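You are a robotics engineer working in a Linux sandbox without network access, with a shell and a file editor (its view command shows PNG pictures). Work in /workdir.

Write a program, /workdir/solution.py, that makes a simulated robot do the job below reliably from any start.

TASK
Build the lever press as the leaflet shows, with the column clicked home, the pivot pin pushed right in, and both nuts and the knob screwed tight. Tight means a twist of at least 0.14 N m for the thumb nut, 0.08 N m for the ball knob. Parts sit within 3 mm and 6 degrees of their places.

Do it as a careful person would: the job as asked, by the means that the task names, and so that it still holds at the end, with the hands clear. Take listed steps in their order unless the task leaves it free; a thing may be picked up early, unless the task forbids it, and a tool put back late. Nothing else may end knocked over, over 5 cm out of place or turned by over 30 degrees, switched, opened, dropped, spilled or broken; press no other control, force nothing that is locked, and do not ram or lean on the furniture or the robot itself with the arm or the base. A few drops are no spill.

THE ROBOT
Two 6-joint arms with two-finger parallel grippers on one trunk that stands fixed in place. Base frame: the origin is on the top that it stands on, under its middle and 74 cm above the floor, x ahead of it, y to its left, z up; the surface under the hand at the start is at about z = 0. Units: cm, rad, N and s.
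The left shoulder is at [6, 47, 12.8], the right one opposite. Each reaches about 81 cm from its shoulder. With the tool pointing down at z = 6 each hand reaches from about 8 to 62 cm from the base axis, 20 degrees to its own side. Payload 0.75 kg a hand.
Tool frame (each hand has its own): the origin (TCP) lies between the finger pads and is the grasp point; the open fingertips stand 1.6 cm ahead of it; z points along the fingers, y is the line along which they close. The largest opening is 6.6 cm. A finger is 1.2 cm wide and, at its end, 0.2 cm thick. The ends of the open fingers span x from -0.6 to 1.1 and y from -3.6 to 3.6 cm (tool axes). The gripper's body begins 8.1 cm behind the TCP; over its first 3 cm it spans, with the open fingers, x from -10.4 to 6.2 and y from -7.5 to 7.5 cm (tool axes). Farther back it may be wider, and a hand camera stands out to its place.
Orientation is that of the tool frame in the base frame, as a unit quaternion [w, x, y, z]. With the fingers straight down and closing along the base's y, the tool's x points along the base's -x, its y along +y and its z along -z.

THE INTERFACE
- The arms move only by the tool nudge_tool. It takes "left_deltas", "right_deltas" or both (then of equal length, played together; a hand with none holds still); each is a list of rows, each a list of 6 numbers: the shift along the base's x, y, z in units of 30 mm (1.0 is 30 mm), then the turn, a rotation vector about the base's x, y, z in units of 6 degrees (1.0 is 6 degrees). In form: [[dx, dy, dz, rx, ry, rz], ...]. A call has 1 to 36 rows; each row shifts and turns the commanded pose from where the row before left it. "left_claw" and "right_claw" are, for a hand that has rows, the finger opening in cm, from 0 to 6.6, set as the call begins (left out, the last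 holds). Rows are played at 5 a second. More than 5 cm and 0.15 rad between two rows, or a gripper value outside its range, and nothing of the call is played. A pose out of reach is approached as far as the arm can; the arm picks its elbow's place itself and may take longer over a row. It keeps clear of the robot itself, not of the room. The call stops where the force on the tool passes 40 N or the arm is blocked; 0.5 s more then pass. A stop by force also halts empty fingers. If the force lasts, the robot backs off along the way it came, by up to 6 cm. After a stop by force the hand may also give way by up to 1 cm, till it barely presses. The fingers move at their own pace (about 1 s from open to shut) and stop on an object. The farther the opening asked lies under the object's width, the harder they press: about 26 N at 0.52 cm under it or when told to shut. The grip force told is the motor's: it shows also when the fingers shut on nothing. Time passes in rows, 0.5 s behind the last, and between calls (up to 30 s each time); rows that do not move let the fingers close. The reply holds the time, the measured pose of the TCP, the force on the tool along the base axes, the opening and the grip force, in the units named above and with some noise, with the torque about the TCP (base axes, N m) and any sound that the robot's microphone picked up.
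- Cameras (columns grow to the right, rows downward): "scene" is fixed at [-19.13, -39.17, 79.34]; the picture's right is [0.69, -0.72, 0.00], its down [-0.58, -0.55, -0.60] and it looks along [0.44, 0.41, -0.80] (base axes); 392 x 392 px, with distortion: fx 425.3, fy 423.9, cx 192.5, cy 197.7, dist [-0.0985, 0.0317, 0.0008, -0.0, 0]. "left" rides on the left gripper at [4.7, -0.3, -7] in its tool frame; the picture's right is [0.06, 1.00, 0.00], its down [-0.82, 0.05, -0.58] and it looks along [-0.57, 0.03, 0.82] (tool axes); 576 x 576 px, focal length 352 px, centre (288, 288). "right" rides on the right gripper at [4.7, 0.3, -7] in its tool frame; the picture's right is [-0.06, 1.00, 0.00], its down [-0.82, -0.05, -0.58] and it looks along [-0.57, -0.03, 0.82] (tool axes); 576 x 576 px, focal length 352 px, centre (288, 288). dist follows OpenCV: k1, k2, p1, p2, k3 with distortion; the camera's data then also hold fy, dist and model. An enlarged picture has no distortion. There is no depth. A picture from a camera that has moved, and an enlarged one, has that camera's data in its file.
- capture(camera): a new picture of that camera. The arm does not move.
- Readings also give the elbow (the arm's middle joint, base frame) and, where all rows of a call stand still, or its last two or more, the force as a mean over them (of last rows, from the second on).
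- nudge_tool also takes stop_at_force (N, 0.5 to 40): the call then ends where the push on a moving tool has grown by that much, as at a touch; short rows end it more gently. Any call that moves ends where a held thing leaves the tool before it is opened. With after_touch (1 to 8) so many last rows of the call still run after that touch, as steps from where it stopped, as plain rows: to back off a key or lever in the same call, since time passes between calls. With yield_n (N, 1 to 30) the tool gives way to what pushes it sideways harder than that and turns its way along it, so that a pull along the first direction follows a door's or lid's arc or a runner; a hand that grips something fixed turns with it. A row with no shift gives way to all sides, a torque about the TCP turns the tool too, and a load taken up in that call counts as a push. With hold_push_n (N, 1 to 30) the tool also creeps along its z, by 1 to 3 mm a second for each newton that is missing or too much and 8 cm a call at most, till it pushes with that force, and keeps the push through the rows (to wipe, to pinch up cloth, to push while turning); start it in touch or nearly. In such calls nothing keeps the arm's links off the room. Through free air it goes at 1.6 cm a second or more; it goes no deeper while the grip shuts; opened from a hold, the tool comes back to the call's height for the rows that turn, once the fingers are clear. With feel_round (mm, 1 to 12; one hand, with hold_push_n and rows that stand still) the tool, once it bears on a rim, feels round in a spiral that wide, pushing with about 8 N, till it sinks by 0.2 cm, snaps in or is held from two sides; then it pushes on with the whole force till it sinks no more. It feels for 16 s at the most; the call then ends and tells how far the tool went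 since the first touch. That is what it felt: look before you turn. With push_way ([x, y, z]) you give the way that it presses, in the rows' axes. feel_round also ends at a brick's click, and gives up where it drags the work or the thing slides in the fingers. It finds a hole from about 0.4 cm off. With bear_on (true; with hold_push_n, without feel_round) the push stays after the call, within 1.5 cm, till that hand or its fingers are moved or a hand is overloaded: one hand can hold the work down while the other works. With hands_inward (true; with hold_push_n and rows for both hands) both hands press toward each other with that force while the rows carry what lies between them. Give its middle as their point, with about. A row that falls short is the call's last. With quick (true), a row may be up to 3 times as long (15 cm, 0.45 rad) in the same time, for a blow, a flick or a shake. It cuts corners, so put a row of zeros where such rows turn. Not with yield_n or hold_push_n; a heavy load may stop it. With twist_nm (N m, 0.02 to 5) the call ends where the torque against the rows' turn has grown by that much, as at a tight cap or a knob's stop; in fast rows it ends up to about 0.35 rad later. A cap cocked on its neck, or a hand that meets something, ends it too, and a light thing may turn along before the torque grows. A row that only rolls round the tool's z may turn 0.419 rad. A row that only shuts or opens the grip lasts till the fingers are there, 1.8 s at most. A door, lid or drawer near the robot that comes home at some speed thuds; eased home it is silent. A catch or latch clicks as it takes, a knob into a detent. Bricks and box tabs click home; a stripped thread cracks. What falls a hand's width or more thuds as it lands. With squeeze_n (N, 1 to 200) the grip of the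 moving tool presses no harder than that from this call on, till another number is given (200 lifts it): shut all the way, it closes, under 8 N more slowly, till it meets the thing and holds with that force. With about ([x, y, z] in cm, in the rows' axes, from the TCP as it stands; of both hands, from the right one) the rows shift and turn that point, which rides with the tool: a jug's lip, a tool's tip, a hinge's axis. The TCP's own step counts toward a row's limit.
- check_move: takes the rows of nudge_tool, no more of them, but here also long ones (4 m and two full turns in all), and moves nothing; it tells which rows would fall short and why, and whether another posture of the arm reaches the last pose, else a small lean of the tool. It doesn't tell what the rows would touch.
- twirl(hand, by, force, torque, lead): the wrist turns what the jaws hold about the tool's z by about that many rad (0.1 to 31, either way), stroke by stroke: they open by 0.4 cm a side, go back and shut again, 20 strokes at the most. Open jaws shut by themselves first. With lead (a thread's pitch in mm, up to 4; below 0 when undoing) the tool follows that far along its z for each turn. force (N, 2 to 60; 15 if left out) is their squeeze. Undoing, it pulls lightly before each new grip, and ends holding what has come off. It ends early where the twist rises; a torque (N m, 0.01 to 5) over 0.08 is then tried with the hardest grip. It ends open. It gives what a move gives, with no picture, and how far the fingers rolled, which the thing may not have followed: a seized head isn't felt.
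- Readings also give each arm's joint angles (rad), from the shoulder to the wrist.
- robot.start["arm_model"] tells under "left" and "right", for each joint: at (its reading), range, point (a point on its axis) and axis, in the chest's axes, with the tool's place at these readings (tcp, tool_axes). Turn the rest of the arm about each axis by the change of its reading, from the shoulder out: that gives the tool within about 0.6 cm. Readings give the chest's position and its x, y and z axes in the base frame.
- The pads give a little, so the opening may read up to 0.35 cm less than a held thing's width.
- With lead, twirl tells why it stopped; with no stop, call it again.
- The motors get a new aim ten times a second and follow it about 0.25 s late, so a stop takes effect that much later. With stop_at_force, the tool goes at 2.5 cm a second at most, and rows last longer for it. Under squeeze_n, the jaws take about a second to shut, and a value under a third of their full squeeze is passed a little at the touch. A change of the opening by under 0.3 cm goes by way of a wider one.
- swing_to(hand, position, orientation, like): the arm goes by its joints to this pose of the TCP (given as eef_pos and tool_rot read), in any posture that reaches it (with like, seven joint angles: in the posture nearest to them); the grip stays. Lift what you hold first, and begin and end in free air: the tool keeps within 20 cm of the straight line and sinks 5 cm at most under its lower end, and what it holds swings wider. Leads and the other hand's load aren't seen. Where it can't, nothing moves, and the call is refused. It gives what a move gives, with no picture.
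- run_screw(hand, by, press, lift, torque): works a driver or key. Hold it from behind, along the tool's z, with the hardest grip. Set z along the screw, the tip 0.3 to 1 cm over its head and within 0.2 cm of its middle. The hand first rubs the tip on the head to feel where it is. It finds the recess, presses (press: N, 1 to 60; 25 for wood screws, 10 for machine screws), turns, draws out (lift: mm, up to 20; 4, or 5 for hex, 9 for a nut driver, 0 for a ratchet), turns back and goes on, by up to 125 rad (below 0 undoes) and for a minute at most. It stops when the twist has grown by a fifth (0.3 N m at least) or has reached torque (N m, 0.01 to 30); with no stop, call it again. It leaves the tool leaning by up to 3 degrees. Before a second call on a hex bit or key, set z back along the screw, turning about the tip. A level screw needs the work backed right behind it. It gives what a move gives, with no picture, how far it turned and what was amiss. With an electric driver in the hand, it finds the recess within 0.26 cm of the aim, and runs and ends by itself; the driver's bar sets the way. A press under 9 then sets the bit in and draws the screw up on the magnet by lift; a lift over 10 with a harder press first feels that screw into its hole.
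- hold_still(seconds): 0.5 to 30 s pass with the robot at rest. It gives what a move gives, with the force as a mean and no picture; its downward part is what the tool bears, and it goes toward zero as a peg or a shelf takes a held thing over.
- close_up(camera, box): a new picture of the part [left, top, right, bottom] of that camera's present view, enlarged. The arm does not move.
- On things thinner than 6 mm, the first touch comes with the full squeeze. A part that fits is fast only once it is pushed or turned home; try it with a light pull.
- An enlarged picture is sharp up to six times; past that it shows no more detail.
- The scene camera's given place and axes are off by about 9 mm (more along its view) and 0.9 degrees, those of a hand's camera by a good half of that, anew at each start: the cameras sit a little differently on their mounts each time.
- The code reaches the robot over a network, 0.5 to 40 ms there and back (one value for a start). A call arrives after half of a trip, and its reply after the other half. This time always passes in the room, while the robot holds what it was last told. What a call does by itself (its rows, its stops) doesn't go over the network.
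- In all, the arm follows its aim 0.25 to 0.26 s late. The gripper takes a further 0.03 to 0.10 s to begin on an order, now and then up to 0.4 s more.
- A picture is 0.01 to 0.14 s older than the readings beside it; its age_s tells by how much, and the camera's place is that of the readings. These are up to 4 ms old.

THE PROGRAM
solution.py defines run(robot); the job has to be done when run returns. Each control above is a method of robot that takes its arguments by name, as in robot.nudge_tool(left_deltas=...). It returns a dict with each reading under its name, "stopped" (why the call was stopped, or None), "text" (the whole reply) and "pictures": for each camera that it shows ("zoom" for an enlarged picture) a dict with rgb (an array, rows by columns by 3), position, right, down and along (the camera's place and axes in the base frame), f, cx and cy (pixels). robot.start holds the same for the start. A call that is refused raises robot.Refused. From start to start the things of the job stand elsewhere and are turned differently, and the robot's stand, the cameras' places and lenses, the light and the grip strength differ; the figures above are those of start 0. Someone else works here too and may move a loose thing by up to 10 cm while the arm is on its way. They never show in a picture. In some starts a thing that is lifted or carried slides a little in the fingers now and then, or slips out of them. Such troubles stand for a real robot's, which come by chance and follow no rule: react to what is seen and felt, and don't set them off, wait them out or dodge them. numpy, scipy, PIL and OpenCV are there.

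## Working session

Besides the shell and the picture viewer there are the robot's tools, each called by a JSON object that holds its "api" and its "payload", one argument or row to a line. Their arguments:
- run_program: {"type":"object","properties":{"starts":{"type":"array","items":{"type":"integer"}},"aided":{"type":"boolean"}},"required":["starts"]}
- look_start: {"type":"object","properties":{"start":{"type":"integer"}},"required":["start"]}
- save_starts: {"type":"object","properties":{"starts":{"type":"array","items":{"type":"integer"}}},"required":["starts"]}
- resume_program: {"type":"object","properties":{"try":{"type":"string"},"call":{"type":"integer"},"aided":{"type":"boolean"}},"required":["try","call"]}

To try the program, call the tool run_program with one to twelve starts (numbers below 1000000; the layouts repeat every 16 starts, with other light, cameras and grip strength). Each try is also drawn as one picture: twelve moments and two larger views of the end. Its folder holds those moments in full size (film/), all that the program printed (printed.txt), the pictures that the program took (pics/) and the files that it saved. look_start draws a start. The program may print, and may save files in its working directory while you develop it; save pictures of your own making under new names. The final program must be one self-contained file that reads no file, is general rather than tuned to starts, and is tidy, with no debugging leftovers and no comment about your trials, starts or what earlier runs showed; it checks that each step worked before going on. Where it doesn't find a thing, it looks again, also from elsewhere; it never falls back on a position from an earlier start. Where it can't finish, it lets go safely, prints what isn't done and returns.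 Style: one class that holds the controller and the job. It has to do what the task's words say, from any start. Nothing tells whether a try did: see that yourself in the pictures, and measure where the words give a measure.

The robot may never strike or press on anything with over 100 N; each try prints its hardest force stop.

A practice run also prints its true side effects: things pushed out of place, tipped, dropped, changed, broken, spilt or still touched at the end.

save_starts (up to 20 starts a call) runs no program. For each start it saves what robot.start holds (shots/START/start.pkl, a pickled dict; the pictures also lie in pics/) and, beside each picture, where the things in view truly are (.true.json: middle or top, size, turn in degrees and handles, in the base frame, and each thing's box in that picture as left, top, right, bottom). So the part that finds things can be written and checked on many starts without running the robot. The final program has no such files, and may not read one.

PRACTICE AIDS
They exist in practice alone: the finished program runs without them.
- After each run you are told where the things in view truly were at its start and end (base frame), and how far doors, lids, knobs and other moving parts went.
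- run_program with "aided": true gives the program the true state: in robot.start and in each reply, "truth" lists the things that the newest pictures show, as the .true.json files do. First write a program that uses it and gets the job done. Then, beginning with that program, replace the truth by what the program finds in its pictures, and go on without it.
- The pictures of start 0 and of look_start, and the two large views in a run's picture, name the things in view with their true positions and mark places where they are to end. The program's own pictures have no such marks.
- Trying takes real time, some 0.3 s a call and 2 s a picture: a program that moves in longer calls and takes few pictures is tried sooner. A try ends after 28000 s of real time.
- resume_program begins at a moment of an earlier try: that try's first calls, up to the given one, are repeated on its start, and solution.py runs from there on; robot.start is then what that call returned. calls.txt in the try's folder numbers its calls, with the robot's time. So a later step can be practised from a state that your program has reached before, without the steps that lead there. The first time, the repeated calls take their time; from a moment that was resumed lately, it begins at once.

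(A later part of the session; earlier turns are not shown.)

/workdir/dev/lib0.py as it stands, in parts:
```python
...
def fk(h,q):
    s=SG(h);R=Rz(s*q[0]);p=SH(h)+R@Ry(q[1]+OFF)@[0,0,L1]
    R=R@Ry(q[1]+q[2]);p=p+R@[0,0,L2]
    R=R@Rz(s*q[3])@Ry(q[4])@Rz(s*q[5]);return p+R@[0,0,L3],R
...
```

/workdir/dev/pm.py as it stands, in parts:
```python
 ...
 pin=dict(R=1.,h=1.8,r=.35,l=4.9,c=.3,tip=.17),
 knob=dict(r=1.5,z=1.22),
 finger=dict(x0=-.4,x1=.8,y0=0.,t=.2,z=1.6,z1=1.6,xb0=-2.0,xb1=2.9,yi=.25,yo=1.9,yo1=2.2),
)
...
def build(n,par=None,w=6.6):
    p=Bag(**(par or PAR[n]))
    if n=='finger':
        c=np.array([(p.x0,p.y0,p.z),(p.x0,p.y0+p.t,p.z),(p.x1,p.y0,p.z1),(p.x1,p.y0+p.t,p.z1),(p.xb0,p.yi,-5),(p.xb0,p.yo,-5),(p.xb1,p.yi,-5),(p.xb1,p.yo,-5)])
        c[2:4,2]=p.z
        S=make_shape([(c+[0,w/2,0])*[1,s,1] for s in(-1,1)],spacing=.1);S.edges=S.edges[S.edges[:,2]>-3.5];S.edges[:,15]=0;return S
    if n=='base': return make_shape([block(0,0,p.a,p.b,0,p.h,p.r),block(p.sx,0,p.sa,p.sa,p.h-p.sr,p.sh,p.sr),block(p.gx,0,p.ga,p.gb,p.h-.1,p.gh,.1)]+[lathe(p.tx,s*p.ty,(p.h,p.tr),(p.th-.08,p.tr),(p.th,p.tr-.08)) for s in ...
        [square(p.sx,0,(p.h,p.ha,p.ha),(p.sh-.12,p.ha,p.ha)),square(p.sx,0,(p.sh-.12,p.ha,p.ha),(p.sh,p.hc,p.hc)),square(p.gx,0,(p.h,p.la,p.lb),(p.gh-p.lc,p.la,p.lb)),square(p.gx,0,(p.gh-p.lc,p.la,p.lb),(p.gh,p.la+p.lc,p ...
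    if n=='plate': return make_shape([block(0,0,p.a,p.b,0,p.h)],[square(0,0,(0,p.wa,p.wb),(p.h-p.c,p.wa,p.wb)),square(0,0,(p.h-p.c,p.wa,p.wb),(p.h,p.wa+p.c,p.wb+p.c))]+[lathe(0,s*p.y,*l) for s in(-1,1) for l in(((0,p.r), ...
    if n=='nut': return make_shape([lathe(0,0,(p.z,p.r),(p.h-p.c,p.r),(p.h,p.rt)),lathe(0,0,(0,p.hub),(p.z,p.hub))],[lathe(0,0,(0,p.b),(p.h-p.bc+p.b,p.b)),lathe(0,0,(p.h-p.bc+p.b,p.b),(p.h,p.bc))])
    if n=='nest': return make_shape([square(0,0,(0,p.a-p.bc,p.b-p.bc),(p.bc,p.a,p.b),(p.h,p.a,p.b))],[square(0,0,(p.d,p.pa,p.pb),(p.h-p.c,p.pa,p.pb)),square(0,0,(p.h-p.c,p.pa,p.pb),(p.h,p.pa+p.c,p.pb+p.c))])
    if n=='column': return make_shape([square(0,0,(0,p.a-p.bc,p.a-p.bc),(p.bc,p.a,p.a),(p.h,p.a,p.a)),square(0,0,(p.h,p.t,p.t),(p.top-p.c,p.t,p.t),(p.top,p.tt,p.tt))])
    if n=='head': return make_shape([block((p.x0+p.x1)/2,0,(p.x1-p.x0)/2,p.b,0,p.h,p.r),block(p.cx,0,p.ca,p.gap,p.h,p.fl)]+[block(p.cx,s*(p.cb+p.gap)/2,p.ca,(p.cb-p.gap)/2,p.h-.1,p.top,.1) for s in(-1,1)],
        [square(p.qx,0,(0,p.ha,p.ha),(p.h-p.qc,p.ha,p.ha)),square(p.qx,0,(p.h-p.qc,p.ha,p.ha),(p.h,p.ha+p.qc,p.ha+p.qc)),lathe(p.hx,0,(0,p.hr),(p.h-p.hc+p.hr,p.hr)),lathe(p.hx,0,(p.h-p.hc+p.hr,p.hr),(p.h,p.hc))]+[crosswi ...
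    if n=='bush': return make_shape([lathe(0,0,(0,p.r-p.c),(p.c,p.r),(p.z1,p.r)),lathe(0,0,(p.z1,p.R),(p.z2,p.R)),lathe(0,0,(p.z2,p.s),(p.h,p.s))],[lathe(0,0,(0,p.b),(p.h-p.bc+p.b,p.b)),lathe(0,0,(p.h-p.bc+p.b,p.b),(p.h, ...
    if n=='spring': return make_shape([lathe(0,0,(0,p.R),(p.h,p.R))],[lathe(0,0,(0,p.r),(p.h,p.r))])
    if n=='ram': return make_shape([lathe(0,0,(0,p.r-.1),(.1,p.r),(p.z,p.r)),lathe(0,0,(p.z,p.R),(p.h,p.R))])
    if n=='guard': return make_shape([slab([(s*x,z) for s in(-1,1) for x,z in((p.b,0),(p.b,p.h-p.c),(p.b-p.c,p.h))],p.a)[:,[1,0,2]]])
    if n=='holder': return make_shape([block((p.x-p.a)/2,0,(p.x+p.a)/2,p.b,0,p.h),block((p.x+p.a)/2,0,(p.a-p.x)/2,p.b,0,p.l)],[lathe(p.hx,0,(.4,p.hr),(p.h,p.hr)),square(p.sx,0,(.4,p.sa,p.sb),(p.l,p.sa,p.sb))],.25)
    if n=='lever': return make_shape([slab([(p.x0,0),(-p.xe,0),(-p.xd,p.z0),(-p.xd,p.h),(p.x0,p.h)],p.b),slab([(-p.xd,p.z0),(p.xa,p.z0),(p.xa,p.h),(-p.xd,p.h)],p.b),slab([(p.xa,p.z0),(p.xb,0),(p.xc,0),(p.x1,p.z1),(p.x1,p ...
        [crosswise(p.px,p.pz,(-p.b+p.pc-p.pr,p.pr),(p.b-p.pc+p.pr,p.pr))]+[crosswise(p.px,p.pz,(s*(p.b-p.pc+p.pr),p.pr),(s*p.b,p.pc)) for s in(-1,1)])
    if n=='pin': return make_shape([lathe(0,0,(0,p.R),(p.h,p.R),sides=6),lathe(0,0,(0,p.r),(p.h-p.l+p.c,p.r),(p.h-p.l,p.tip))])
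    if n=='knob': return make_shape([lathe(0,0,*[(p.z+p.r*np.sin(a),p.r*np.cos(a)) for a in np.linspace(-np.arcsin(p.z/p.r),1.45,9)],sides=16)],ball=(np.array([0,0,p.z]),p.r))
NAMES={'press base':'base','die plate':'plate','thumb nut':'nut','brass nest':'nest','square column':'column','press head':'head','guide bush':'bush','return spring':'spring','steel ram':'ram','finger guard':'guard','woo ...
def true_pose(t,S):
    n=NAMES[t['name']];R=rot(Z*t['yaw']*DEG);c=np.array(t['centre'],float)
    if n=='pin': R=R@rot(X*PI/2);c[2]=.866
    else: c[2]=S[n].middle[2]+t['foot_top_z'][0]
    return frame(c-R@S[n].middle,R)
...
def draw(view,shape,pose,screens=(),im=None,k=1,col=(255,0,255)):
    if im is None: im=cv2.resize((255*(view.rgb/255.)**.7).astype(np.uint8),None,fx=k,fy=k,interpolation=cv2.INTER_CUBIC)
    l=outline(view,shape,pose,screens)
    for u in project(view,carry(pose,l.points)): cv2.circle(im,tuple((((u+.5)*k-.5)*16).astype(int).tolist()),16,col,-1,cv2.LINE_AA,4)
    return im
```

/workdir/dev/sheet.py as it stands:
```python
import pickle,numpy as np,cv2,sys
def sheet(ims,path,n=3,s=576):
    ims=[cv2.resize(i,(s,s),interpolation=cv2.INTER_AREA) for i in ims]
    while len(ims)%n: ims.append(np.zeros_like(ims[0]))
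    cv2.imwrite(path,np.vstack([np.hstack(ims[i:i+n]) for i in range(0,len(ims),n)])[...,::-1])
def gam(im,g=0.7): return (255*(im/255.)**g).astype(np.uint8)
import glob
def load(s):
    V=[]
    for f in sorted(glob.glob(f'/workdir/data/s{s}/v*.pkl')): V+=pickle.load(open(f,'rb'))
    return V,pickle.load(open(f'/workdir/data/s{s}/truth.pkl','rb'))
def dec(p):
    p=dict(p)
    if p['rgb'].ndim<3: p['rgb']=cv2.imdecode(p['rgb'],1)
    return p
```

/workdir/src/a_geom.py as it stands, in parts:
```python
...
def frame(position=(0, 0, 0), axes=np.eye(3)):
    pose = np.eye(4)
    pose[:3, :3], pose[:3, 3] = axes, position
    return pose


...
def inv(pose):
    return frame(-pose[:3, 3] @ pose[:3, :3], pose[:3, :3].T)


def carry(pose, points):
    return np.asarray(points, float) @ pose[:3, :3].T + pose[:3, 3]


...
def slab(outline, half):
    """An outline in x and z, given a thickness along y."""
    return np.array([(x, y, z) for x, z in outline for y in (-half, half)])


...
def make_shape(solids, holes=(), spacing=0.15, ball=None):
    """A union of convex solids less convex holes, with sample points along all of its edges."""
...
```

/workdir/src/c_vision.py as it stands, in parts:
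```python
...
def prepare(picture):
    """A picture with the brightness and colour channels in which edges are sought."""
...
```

View /workdir/tmp/a.png

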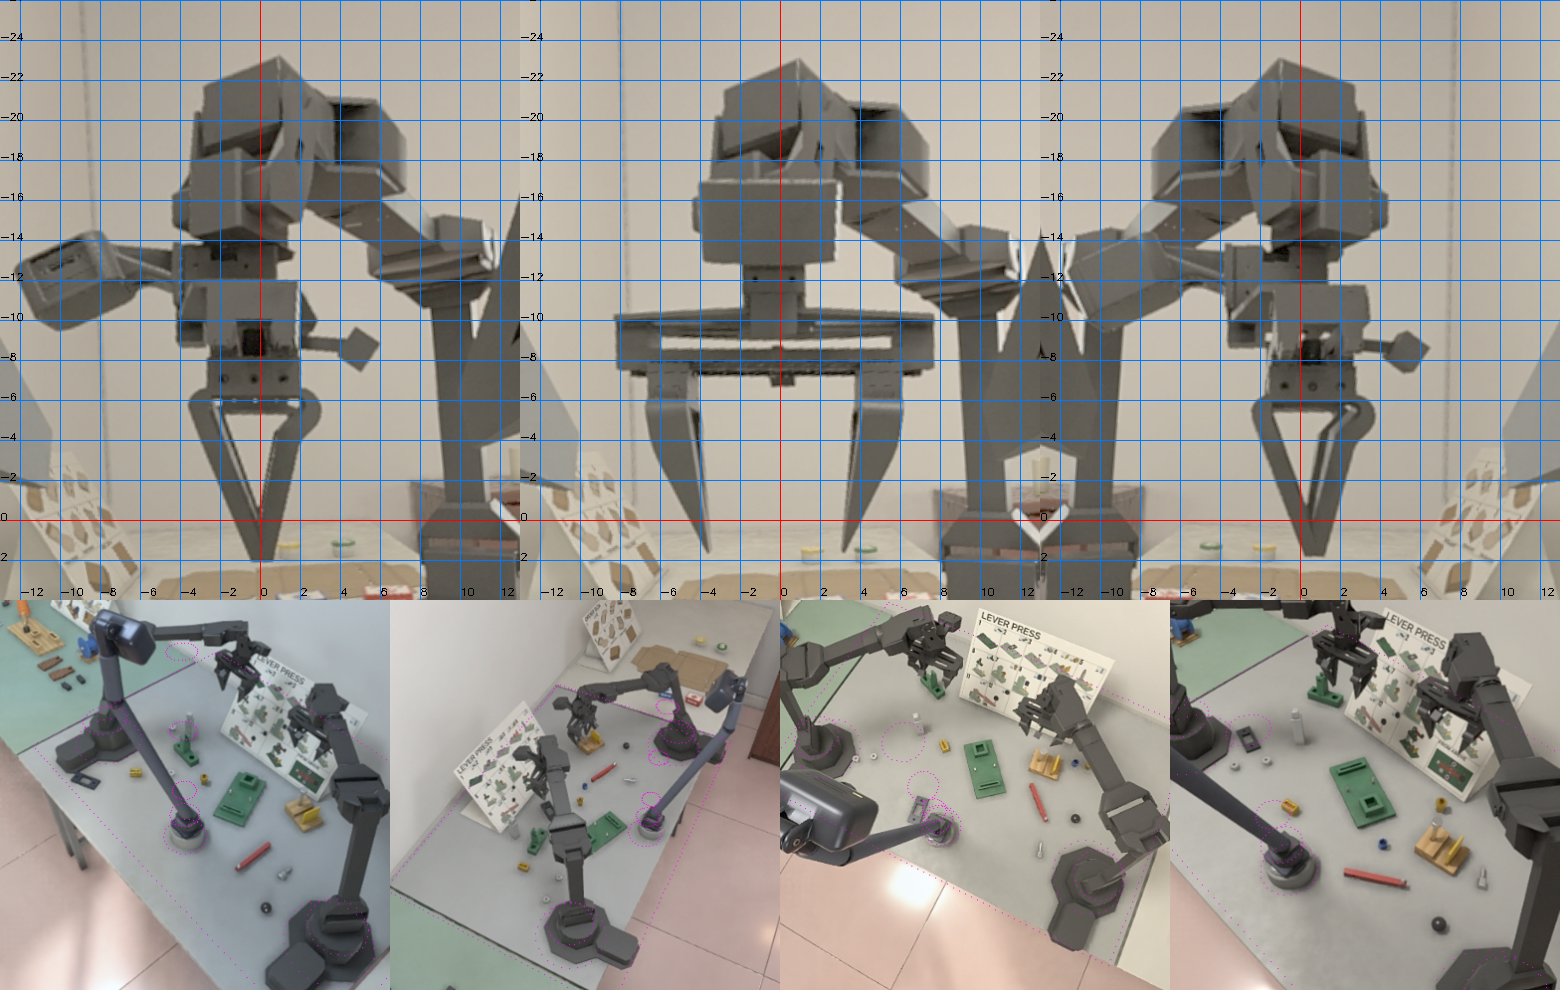

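```bash
cd /workdir; python3 - <<'E'
s=open('dev/pm.py').read()
s=s.replace(" knob=dict(r=1.5,z=1.22),\n"," knob=dict(r=1.5,z=1.22),leaflet=dict(a=21.,y0=-9.65,z0=.2,y1=4.5,z1=26.5),\n")
s=s.replace("    if n=='knob':","    if n=='leaflet': return make_shape([slab([(p.y0,p.z0),(p.y1,p.z1),(p.y1+.3,p.z1-.15),(p.y0+.3,p.z0-.15)],p.a)[:,[1,0,2]]],spacing=.5)\n    if n=='knob':")
s=s.replace("    if n=='pin': R=R","    if n=='leaflet': return frame([c[0],c[1],0],R)\n    if n=='pin': R=R").replace("NAMES={","NAMES={'leaflet':'leaflet',")
open('dev/pm.py','w').write(s)
E
cat > tmp/t.py <<'E'
import sys; sys.path.insert(0,'/workdir/dev')
from pm import *
from sheet import *
from lib0 import Rq,fk,ik
V,T=load(7);W,mount,O=pickle.load(open('/workdir/data/cal7.pkl','rb'))
off={'left':([.4,.4,-.1,-1.3,.3,2.5],[0,.1,.3]),'right':([.6,.2,-.2,-2.1,-1.9,.9],[-.9,.1,.1])}
def tool(st,h):
    p,R=fk(h,np.delete(st[h+'_joint angles'],2)+np.radians(off[h][0]));return frame(p+off[h][1],R)
S={'leaflet':build('leaflet')};P=true_pose([t for t in T if t['name']=='leaflet'][0],S);L=[]
for v in V:
    h=v['h'];M=inv(tool(v['st'],h)@mount[h][1])@P;c=carry(M,S['leaflet'].corners);u=c[:,:2]/c[:,2:]
    L.append((((abs(u)<.8).all(1)&(c[:,2]>0)).sum(),len(L),M))
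sheet([draw(prepare(dec(V[i]['pic'])),S['leaflet'],M)[::-1,::-1] for _,i,M in sorted(L,key=lambda l:-l[0])[:8:2]],'tmp/a.png',4,480)
E
python3 tmp/t.py; python3 dev/metro.py nut column
```

```text
nut 25 score 0.66->0.76 c=0.155? rt=1.064 r=1.070 z=0.384 hub=0.708 b=0.341 bc=0.420
column 23 score 0.66->0.68 h=8.953? t=0.805 top=11.197? tt=0.658 c=0.150 bc=0.043?
```

View /workdir/tmp/a.png

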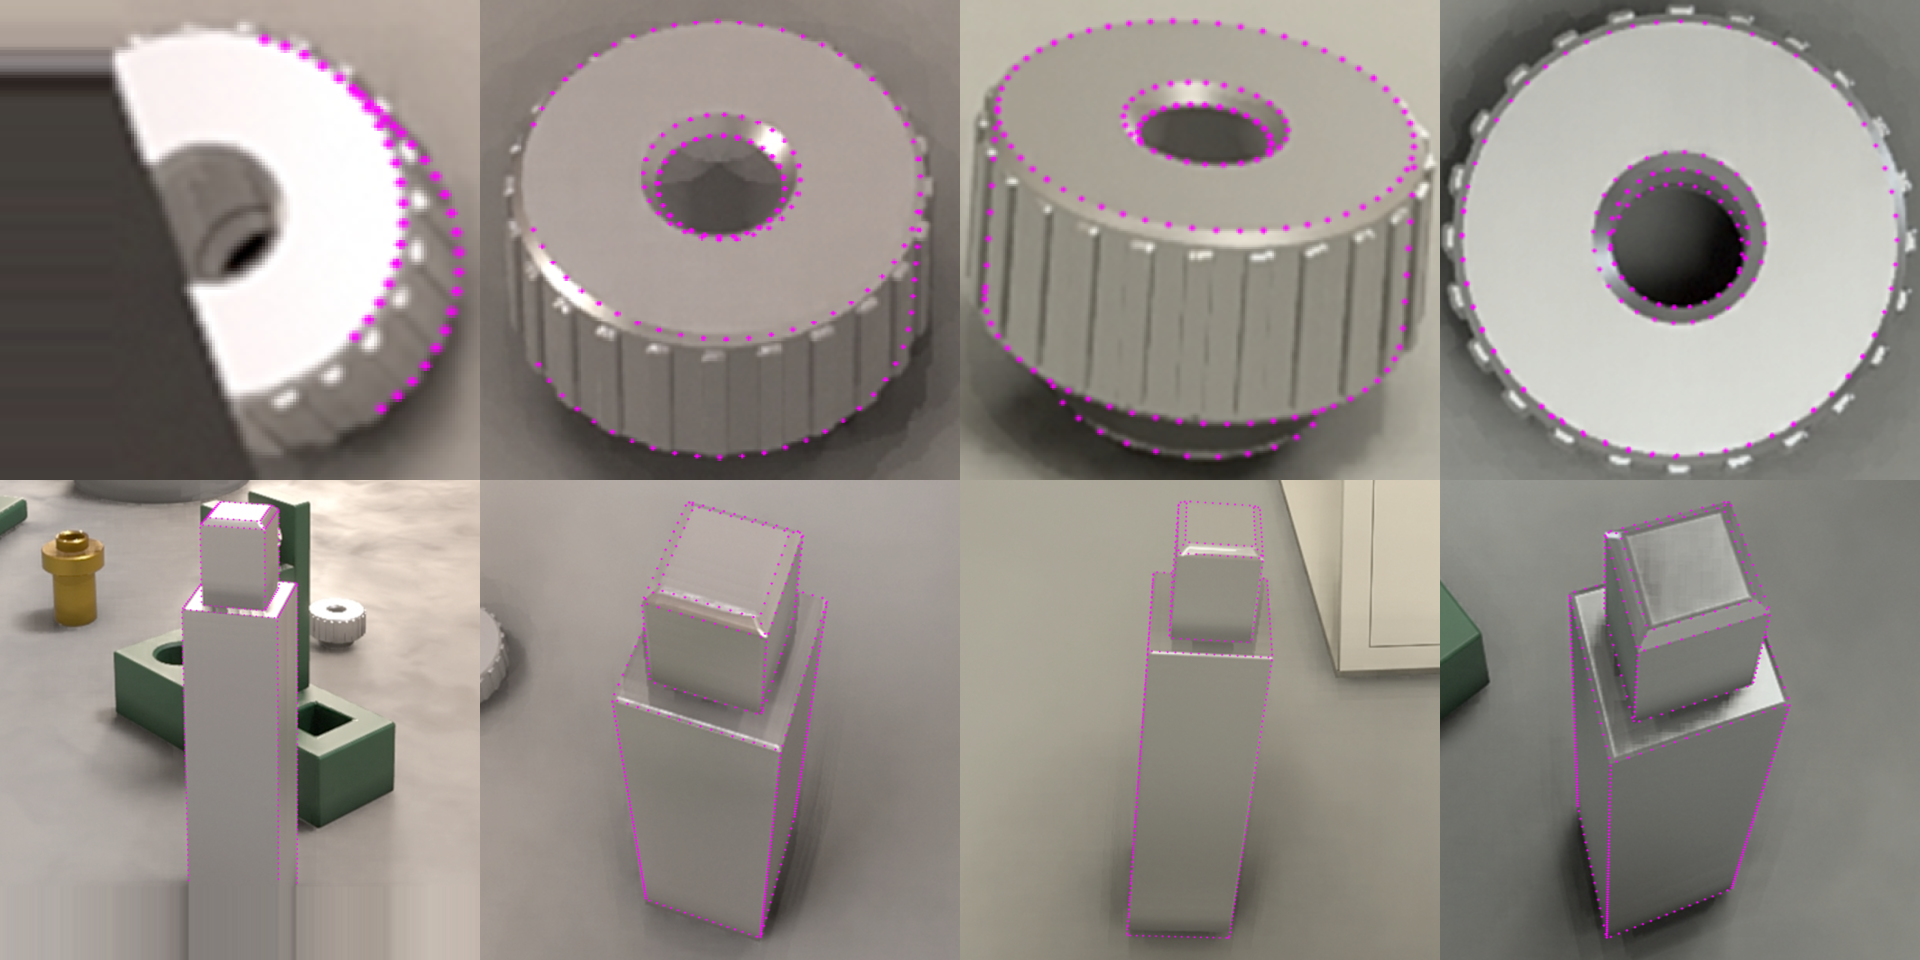

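```bash
cd /workdir && ls -la . src dev runs && cat src/a_geom.py
```

```text
.:
total 48
drwxr-xr-x 10 agent agent 4096 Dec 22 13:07 .
drwxr-xr-x 22 root  root  4096 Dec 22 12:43 ..
drwxr-xr-x  5 agent agent 4096 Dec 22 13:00 data
drwxr-xr-x  3 agent agent 4096 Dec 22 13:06 dev
drwxr-xr-x  2 agent agent 4096 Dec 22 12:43 pics
drwxr-xr-x 10 agent agent 4096 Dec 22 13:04 runs
drwxr-xr-x 18 agent agent 4096 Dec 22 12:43 shots
-rw-r--r--  1 agent agent 1476 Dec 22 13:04 solution.py
drwxr-xr-x  2 agent agent 4096 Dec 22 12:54 src
drwxr-xr-x  3 agent agent 4096 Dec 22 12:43 start0
drwxr-xr-x  2 agent agent 4096 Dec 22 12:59 tmp

dev:
total 80
drwxr-xr-x  3 agent agent 4096 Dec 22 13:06 .
drwxr-xr-x 10 agent agent 4096 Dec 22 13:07 ..
drwxr-xr-x  2 agent agent 4096 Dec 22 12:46 __pycache__
-rw-r--r--  1 agent agent 1131 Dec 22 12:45 arms.py
-rw-r--r--  1 agent agent 2486 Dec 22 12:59 cal1.py
-rw-r--r--  1 agent agent 2099 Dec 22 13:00 cal2.py
-rw-r--r--  1 agent agent 2193 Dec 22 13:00 cal3.py
-rw-r--r--  1 agent agent 1815 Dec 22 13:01 ctl1.py
-rw-r--r--  1 agent agent  797 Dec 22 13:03 ctl2.py
-rw-r--r--  1 agent agent 1028 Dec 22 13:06 ctl3.py
-rw-r--r--  1 agent agent  798 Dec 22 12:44 layouts.py
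-rw-r--r--  1 agent agent 2936 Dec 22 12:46 lib0.py
-rw-r--r--  1 agent agent  910 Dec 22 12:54 m1.py
-rw-r--r--  1 agent agent  502 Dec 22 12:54 m2.py
-rw-r--r--  1 agent agent 5963 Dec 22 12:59 metro.py
-rw-r--r--  1 agent agent 3343 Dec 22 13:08 par.json
-rw-r--r--  1 agent agent 6543 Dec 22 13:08 pm.py
-rw-r--r--  1 agent agent  642 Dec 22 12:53 sheet.py

runs:
total 40
drwxr-xr-x 10 agent agent 4096 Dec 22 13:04 .
drwxr-xr-x 10 agent agent 4096 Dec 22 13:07 ..
drwxr-xr-x  4 agent agent 4096 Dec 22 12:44 002_start0
drwxr-xr-x  4 agent agent 4096 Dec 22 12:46 003_start0
drwxr-xr-x  4 agent agent 4096 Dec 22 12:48 004_start12
drwxr-xr-x  4 agent agent 4096 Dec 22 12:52 005_start11
drwxr-xr-x  4 agent agent 4096 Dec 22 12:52 005_start6
drwxr-xr-x  4 agent agent 4096 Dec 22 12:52 005_start7
drwxr-xr-x  4 agent agent 4096 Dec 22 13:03 006_start7
drwxr-xr-x  4 agent agent 4096 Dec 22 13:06 007_start7

src:
total 28
drwxr-xr-x  2 agent agent 4096 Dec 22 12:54 .
drwxr-xr-x 10 agent agent 4096 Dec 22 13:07 ..
-rw-r--r--  1 agent agent 5994 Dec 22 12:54 a_geom.py
-rw-r--r--  1 agent agent 8951 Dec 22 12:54 c_vision.py
from types import SimpleNamespace as Bag

import cv2
import numpy as np
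from scipy.spatial import ConvexHull
from scipy.spatial.transform import Rotation

# ---------------------------------------------------------------- frames (cm, rad)

PI = np.pi
DEG = PI / 180
X, Y, Z = np.eye(3)
norm = np.linalg.norm


def rot(vector):
    return cv2.Rodrigues(np.asarray(vector, float))[0]


def rotvec(matrix):
    return Rotation.from_matrix(matrix[..., :3, :3]).as_rotvec()


def frame(position=(0, 0, 0), axes=np.eye(3)):
    pose = np.eye(4)
    pose[:3, :3], pose[:3, 3] = axes, position
    return pose


def turn(vector):
    return frame(axes=rot(vector))


def inv(pose):
    return frame(-pose[:3, 3] @ pose[:3, :3], pose[:3, :3].T)


def carry(pose, points):
    return np.asarray(points, float) @ pose[:3, :3].T + pose[:3, 3]


def step(twist):
    return frame(twist[:3], rot(twist[3:]))


def twist_of(pose):
    return np.concatenate([pose[..., :3, 3], rotvec(pose)], -1)


def unit(vectors):
    return vectors / np.maximum(norm(vectors, axis=-1, keepdims=True), 1e-12)


def wrap(angle, period=2 * PI):
    return (angle + period / 2) % period - period / 2


def heading(pose):
    return np.arctan2(pose[1, 0], pose[0, 0])


def swing(start, end):
    """The shortest rotation that takes one direction to another, as a vector."""
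    axis = np.cross(start, end)
    return unit(axis) * np.arctan2(norm(axis), start @ end)


# ---------------------------------------------------------------- solid models

def square(x, y, *levels):
    """Corners of stacked rectangles, each given as (z, half length, half width)."""
    return np.array([(x + i * a, y + j * b, z) for z, a, b in levels for i in (-1, 1) for j in (-1, 1)])


def lathe(x, y, *levels, sides=28):
    """Corners of stacked circles, each given as (z, radius)."""
    angles = np.arange(sides) * 2 * PI / sides
    return np.array([(x + r * np.cos(a), y + r * np.sin(a), z) for z, r in levels for a in angles])


def crosswise(x, z, *levels):
    """A lathed solid along y."""
    return lathe(x, z, *levels)[:, [0, 2, 1]]


def slab(outline, half):
    """An outline in x and z, given a thickness along y."""
    return np.array([(x, y, z) for x, z in outline for y in (-half, half)])


def block(x, y, a, b, low, high, radius=0.0):
    """A box with rounded edges."""
    core = square(x, y, (low + radius, a - radius, b - radius), (high - radius, a - radius, b - radius))
    arc = np.array([(np.cos(t), np.sin(t), 0) for t in np.radians([0, 20, 45, 70, 90])])
    rounds = np.vstack([np.roll(arc, k, 1) for k in range(3)]) * radius
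    return np.unique(np.vstack([c + rounds * np.sign(c - core.mean(0)) for c in core]).round(6), axis=0)


def make_shape(solids, holes=(), spacing=0.15, ball=None):
    """A union of convex solids less convex holes, with sample points along all of its edges."""
    planes, rows = [], []
    for index, corners in enumerate([*solids, *holes]):
        hull = ConvexHull(corners)
        planes.append(hull.equations[np.unique(hull.equations.round(4) + 0.0, axis=0, return_index=True)[1]])
        side = 1 if index < len(solids) else -1
        for face, others in enumerate(hull.neighbors):
            for k, other in enumerate(others):
                one, two = hull.equations[[face, other], :3]
                if other < face or one @ two > 0.9999:
                    continue
                a, b = corners[np.delete(hull.simplices[face], k)]
                length = norm(b - a)
                middle = unit(one + two)
                crease = 1.0 if one @ two < 0.88 else 0.3 * (length > 0.5 and np.sort(abs(middle))[1] > 0.7 and one @ two < 0.95)
                if not crease and length < 0.15:
                    continue
                count = max(1, round(length / spacing))
                for t in (np.arange(count) + 0.5) / count:
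                    rows.append([*a + (b - a) * t, *(b - a) / length, *one, *two, *middle * side,
                                 crease, length / count, index])
    rows = np.array(rows)
    corners = np.vstack(solids)
    shape = Bag(solids=list(solids), planes=np.vstack(planes), starts=np.cumsum([0] + [len(p) for p in planes[:-1]]),
                ball=ball, corners=corners[ConvexHull(corners).vertices], low=corners.min(0), high=corners.max(0))
    shape.middle, shape.radius = (shape.low + shape.high) / 2, norm(shape.high - shape.low) / 2
    across = np.cross(rows[:, 3:6], rows[:, 12:15])
    filled = sum(inside(shape, rows[:, :3] + 0.012 * (np.cos(a) * rows[:, 12:15] + np.sin(a) * across)).astype(int)
                 for a in (np.arange(24) + 0.37) * PI / 12)
    real = (filled > 0) & (filled < 23) & ((abs(filled - 12) > 1) | (rows[:, 15] < 1))
    shape.edges = rows[real & ((rows[:, 15] == 1) | (rows[:, 17] < len(solids)))]
    return shape


def depths(shape, points):
    """How far the points lie outside each solid and hole (below zero within it)."""
    return np.maximum.reduceat(points @ shape.planes[:, :3].T + shape.planes[:, 3], shape.starts, axis=1)


def inside(shape, points):
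    within, count = depths(shape, points) < 0, len(shape.solids)
    return within[:, :count].any(1) & ~within[:, count:].any(1)


def hides(shape, points, eye):
    """Whether the shape lies between each point and the eye (all in the shape's frame)."""
    span = norm(eye - points, axis=1)[:, None]
    rate = (eye - points) / span @ shape.planes[:, :3].T
    rate[abs(rate) < 1e-9] = 1e-9
    cut = -(points @ shape.planes[:, :3].T + shape.planes[:, 3]) / rate
    enter = np.maximum(np.maximum.reduceat(np.where(rate < 0, cut, -1e9), shape.starts, axis=1), 0.04)
    leave = np.minimum(np.minimum.reduceat(np.where(rate > 0, cut, 1e9), shape.starts, axis=1), span)
    count = len(shape.solids)
    probe = np.hstack([enter[:, :count], leave[:, count:]])[:, :, None] + 0.01
    within = (probe > enter[:, None]) & (probe < leave[:, None])
    return (within[..., :count].any(2) & ~within[..., count:].any(2)).any(1)
```

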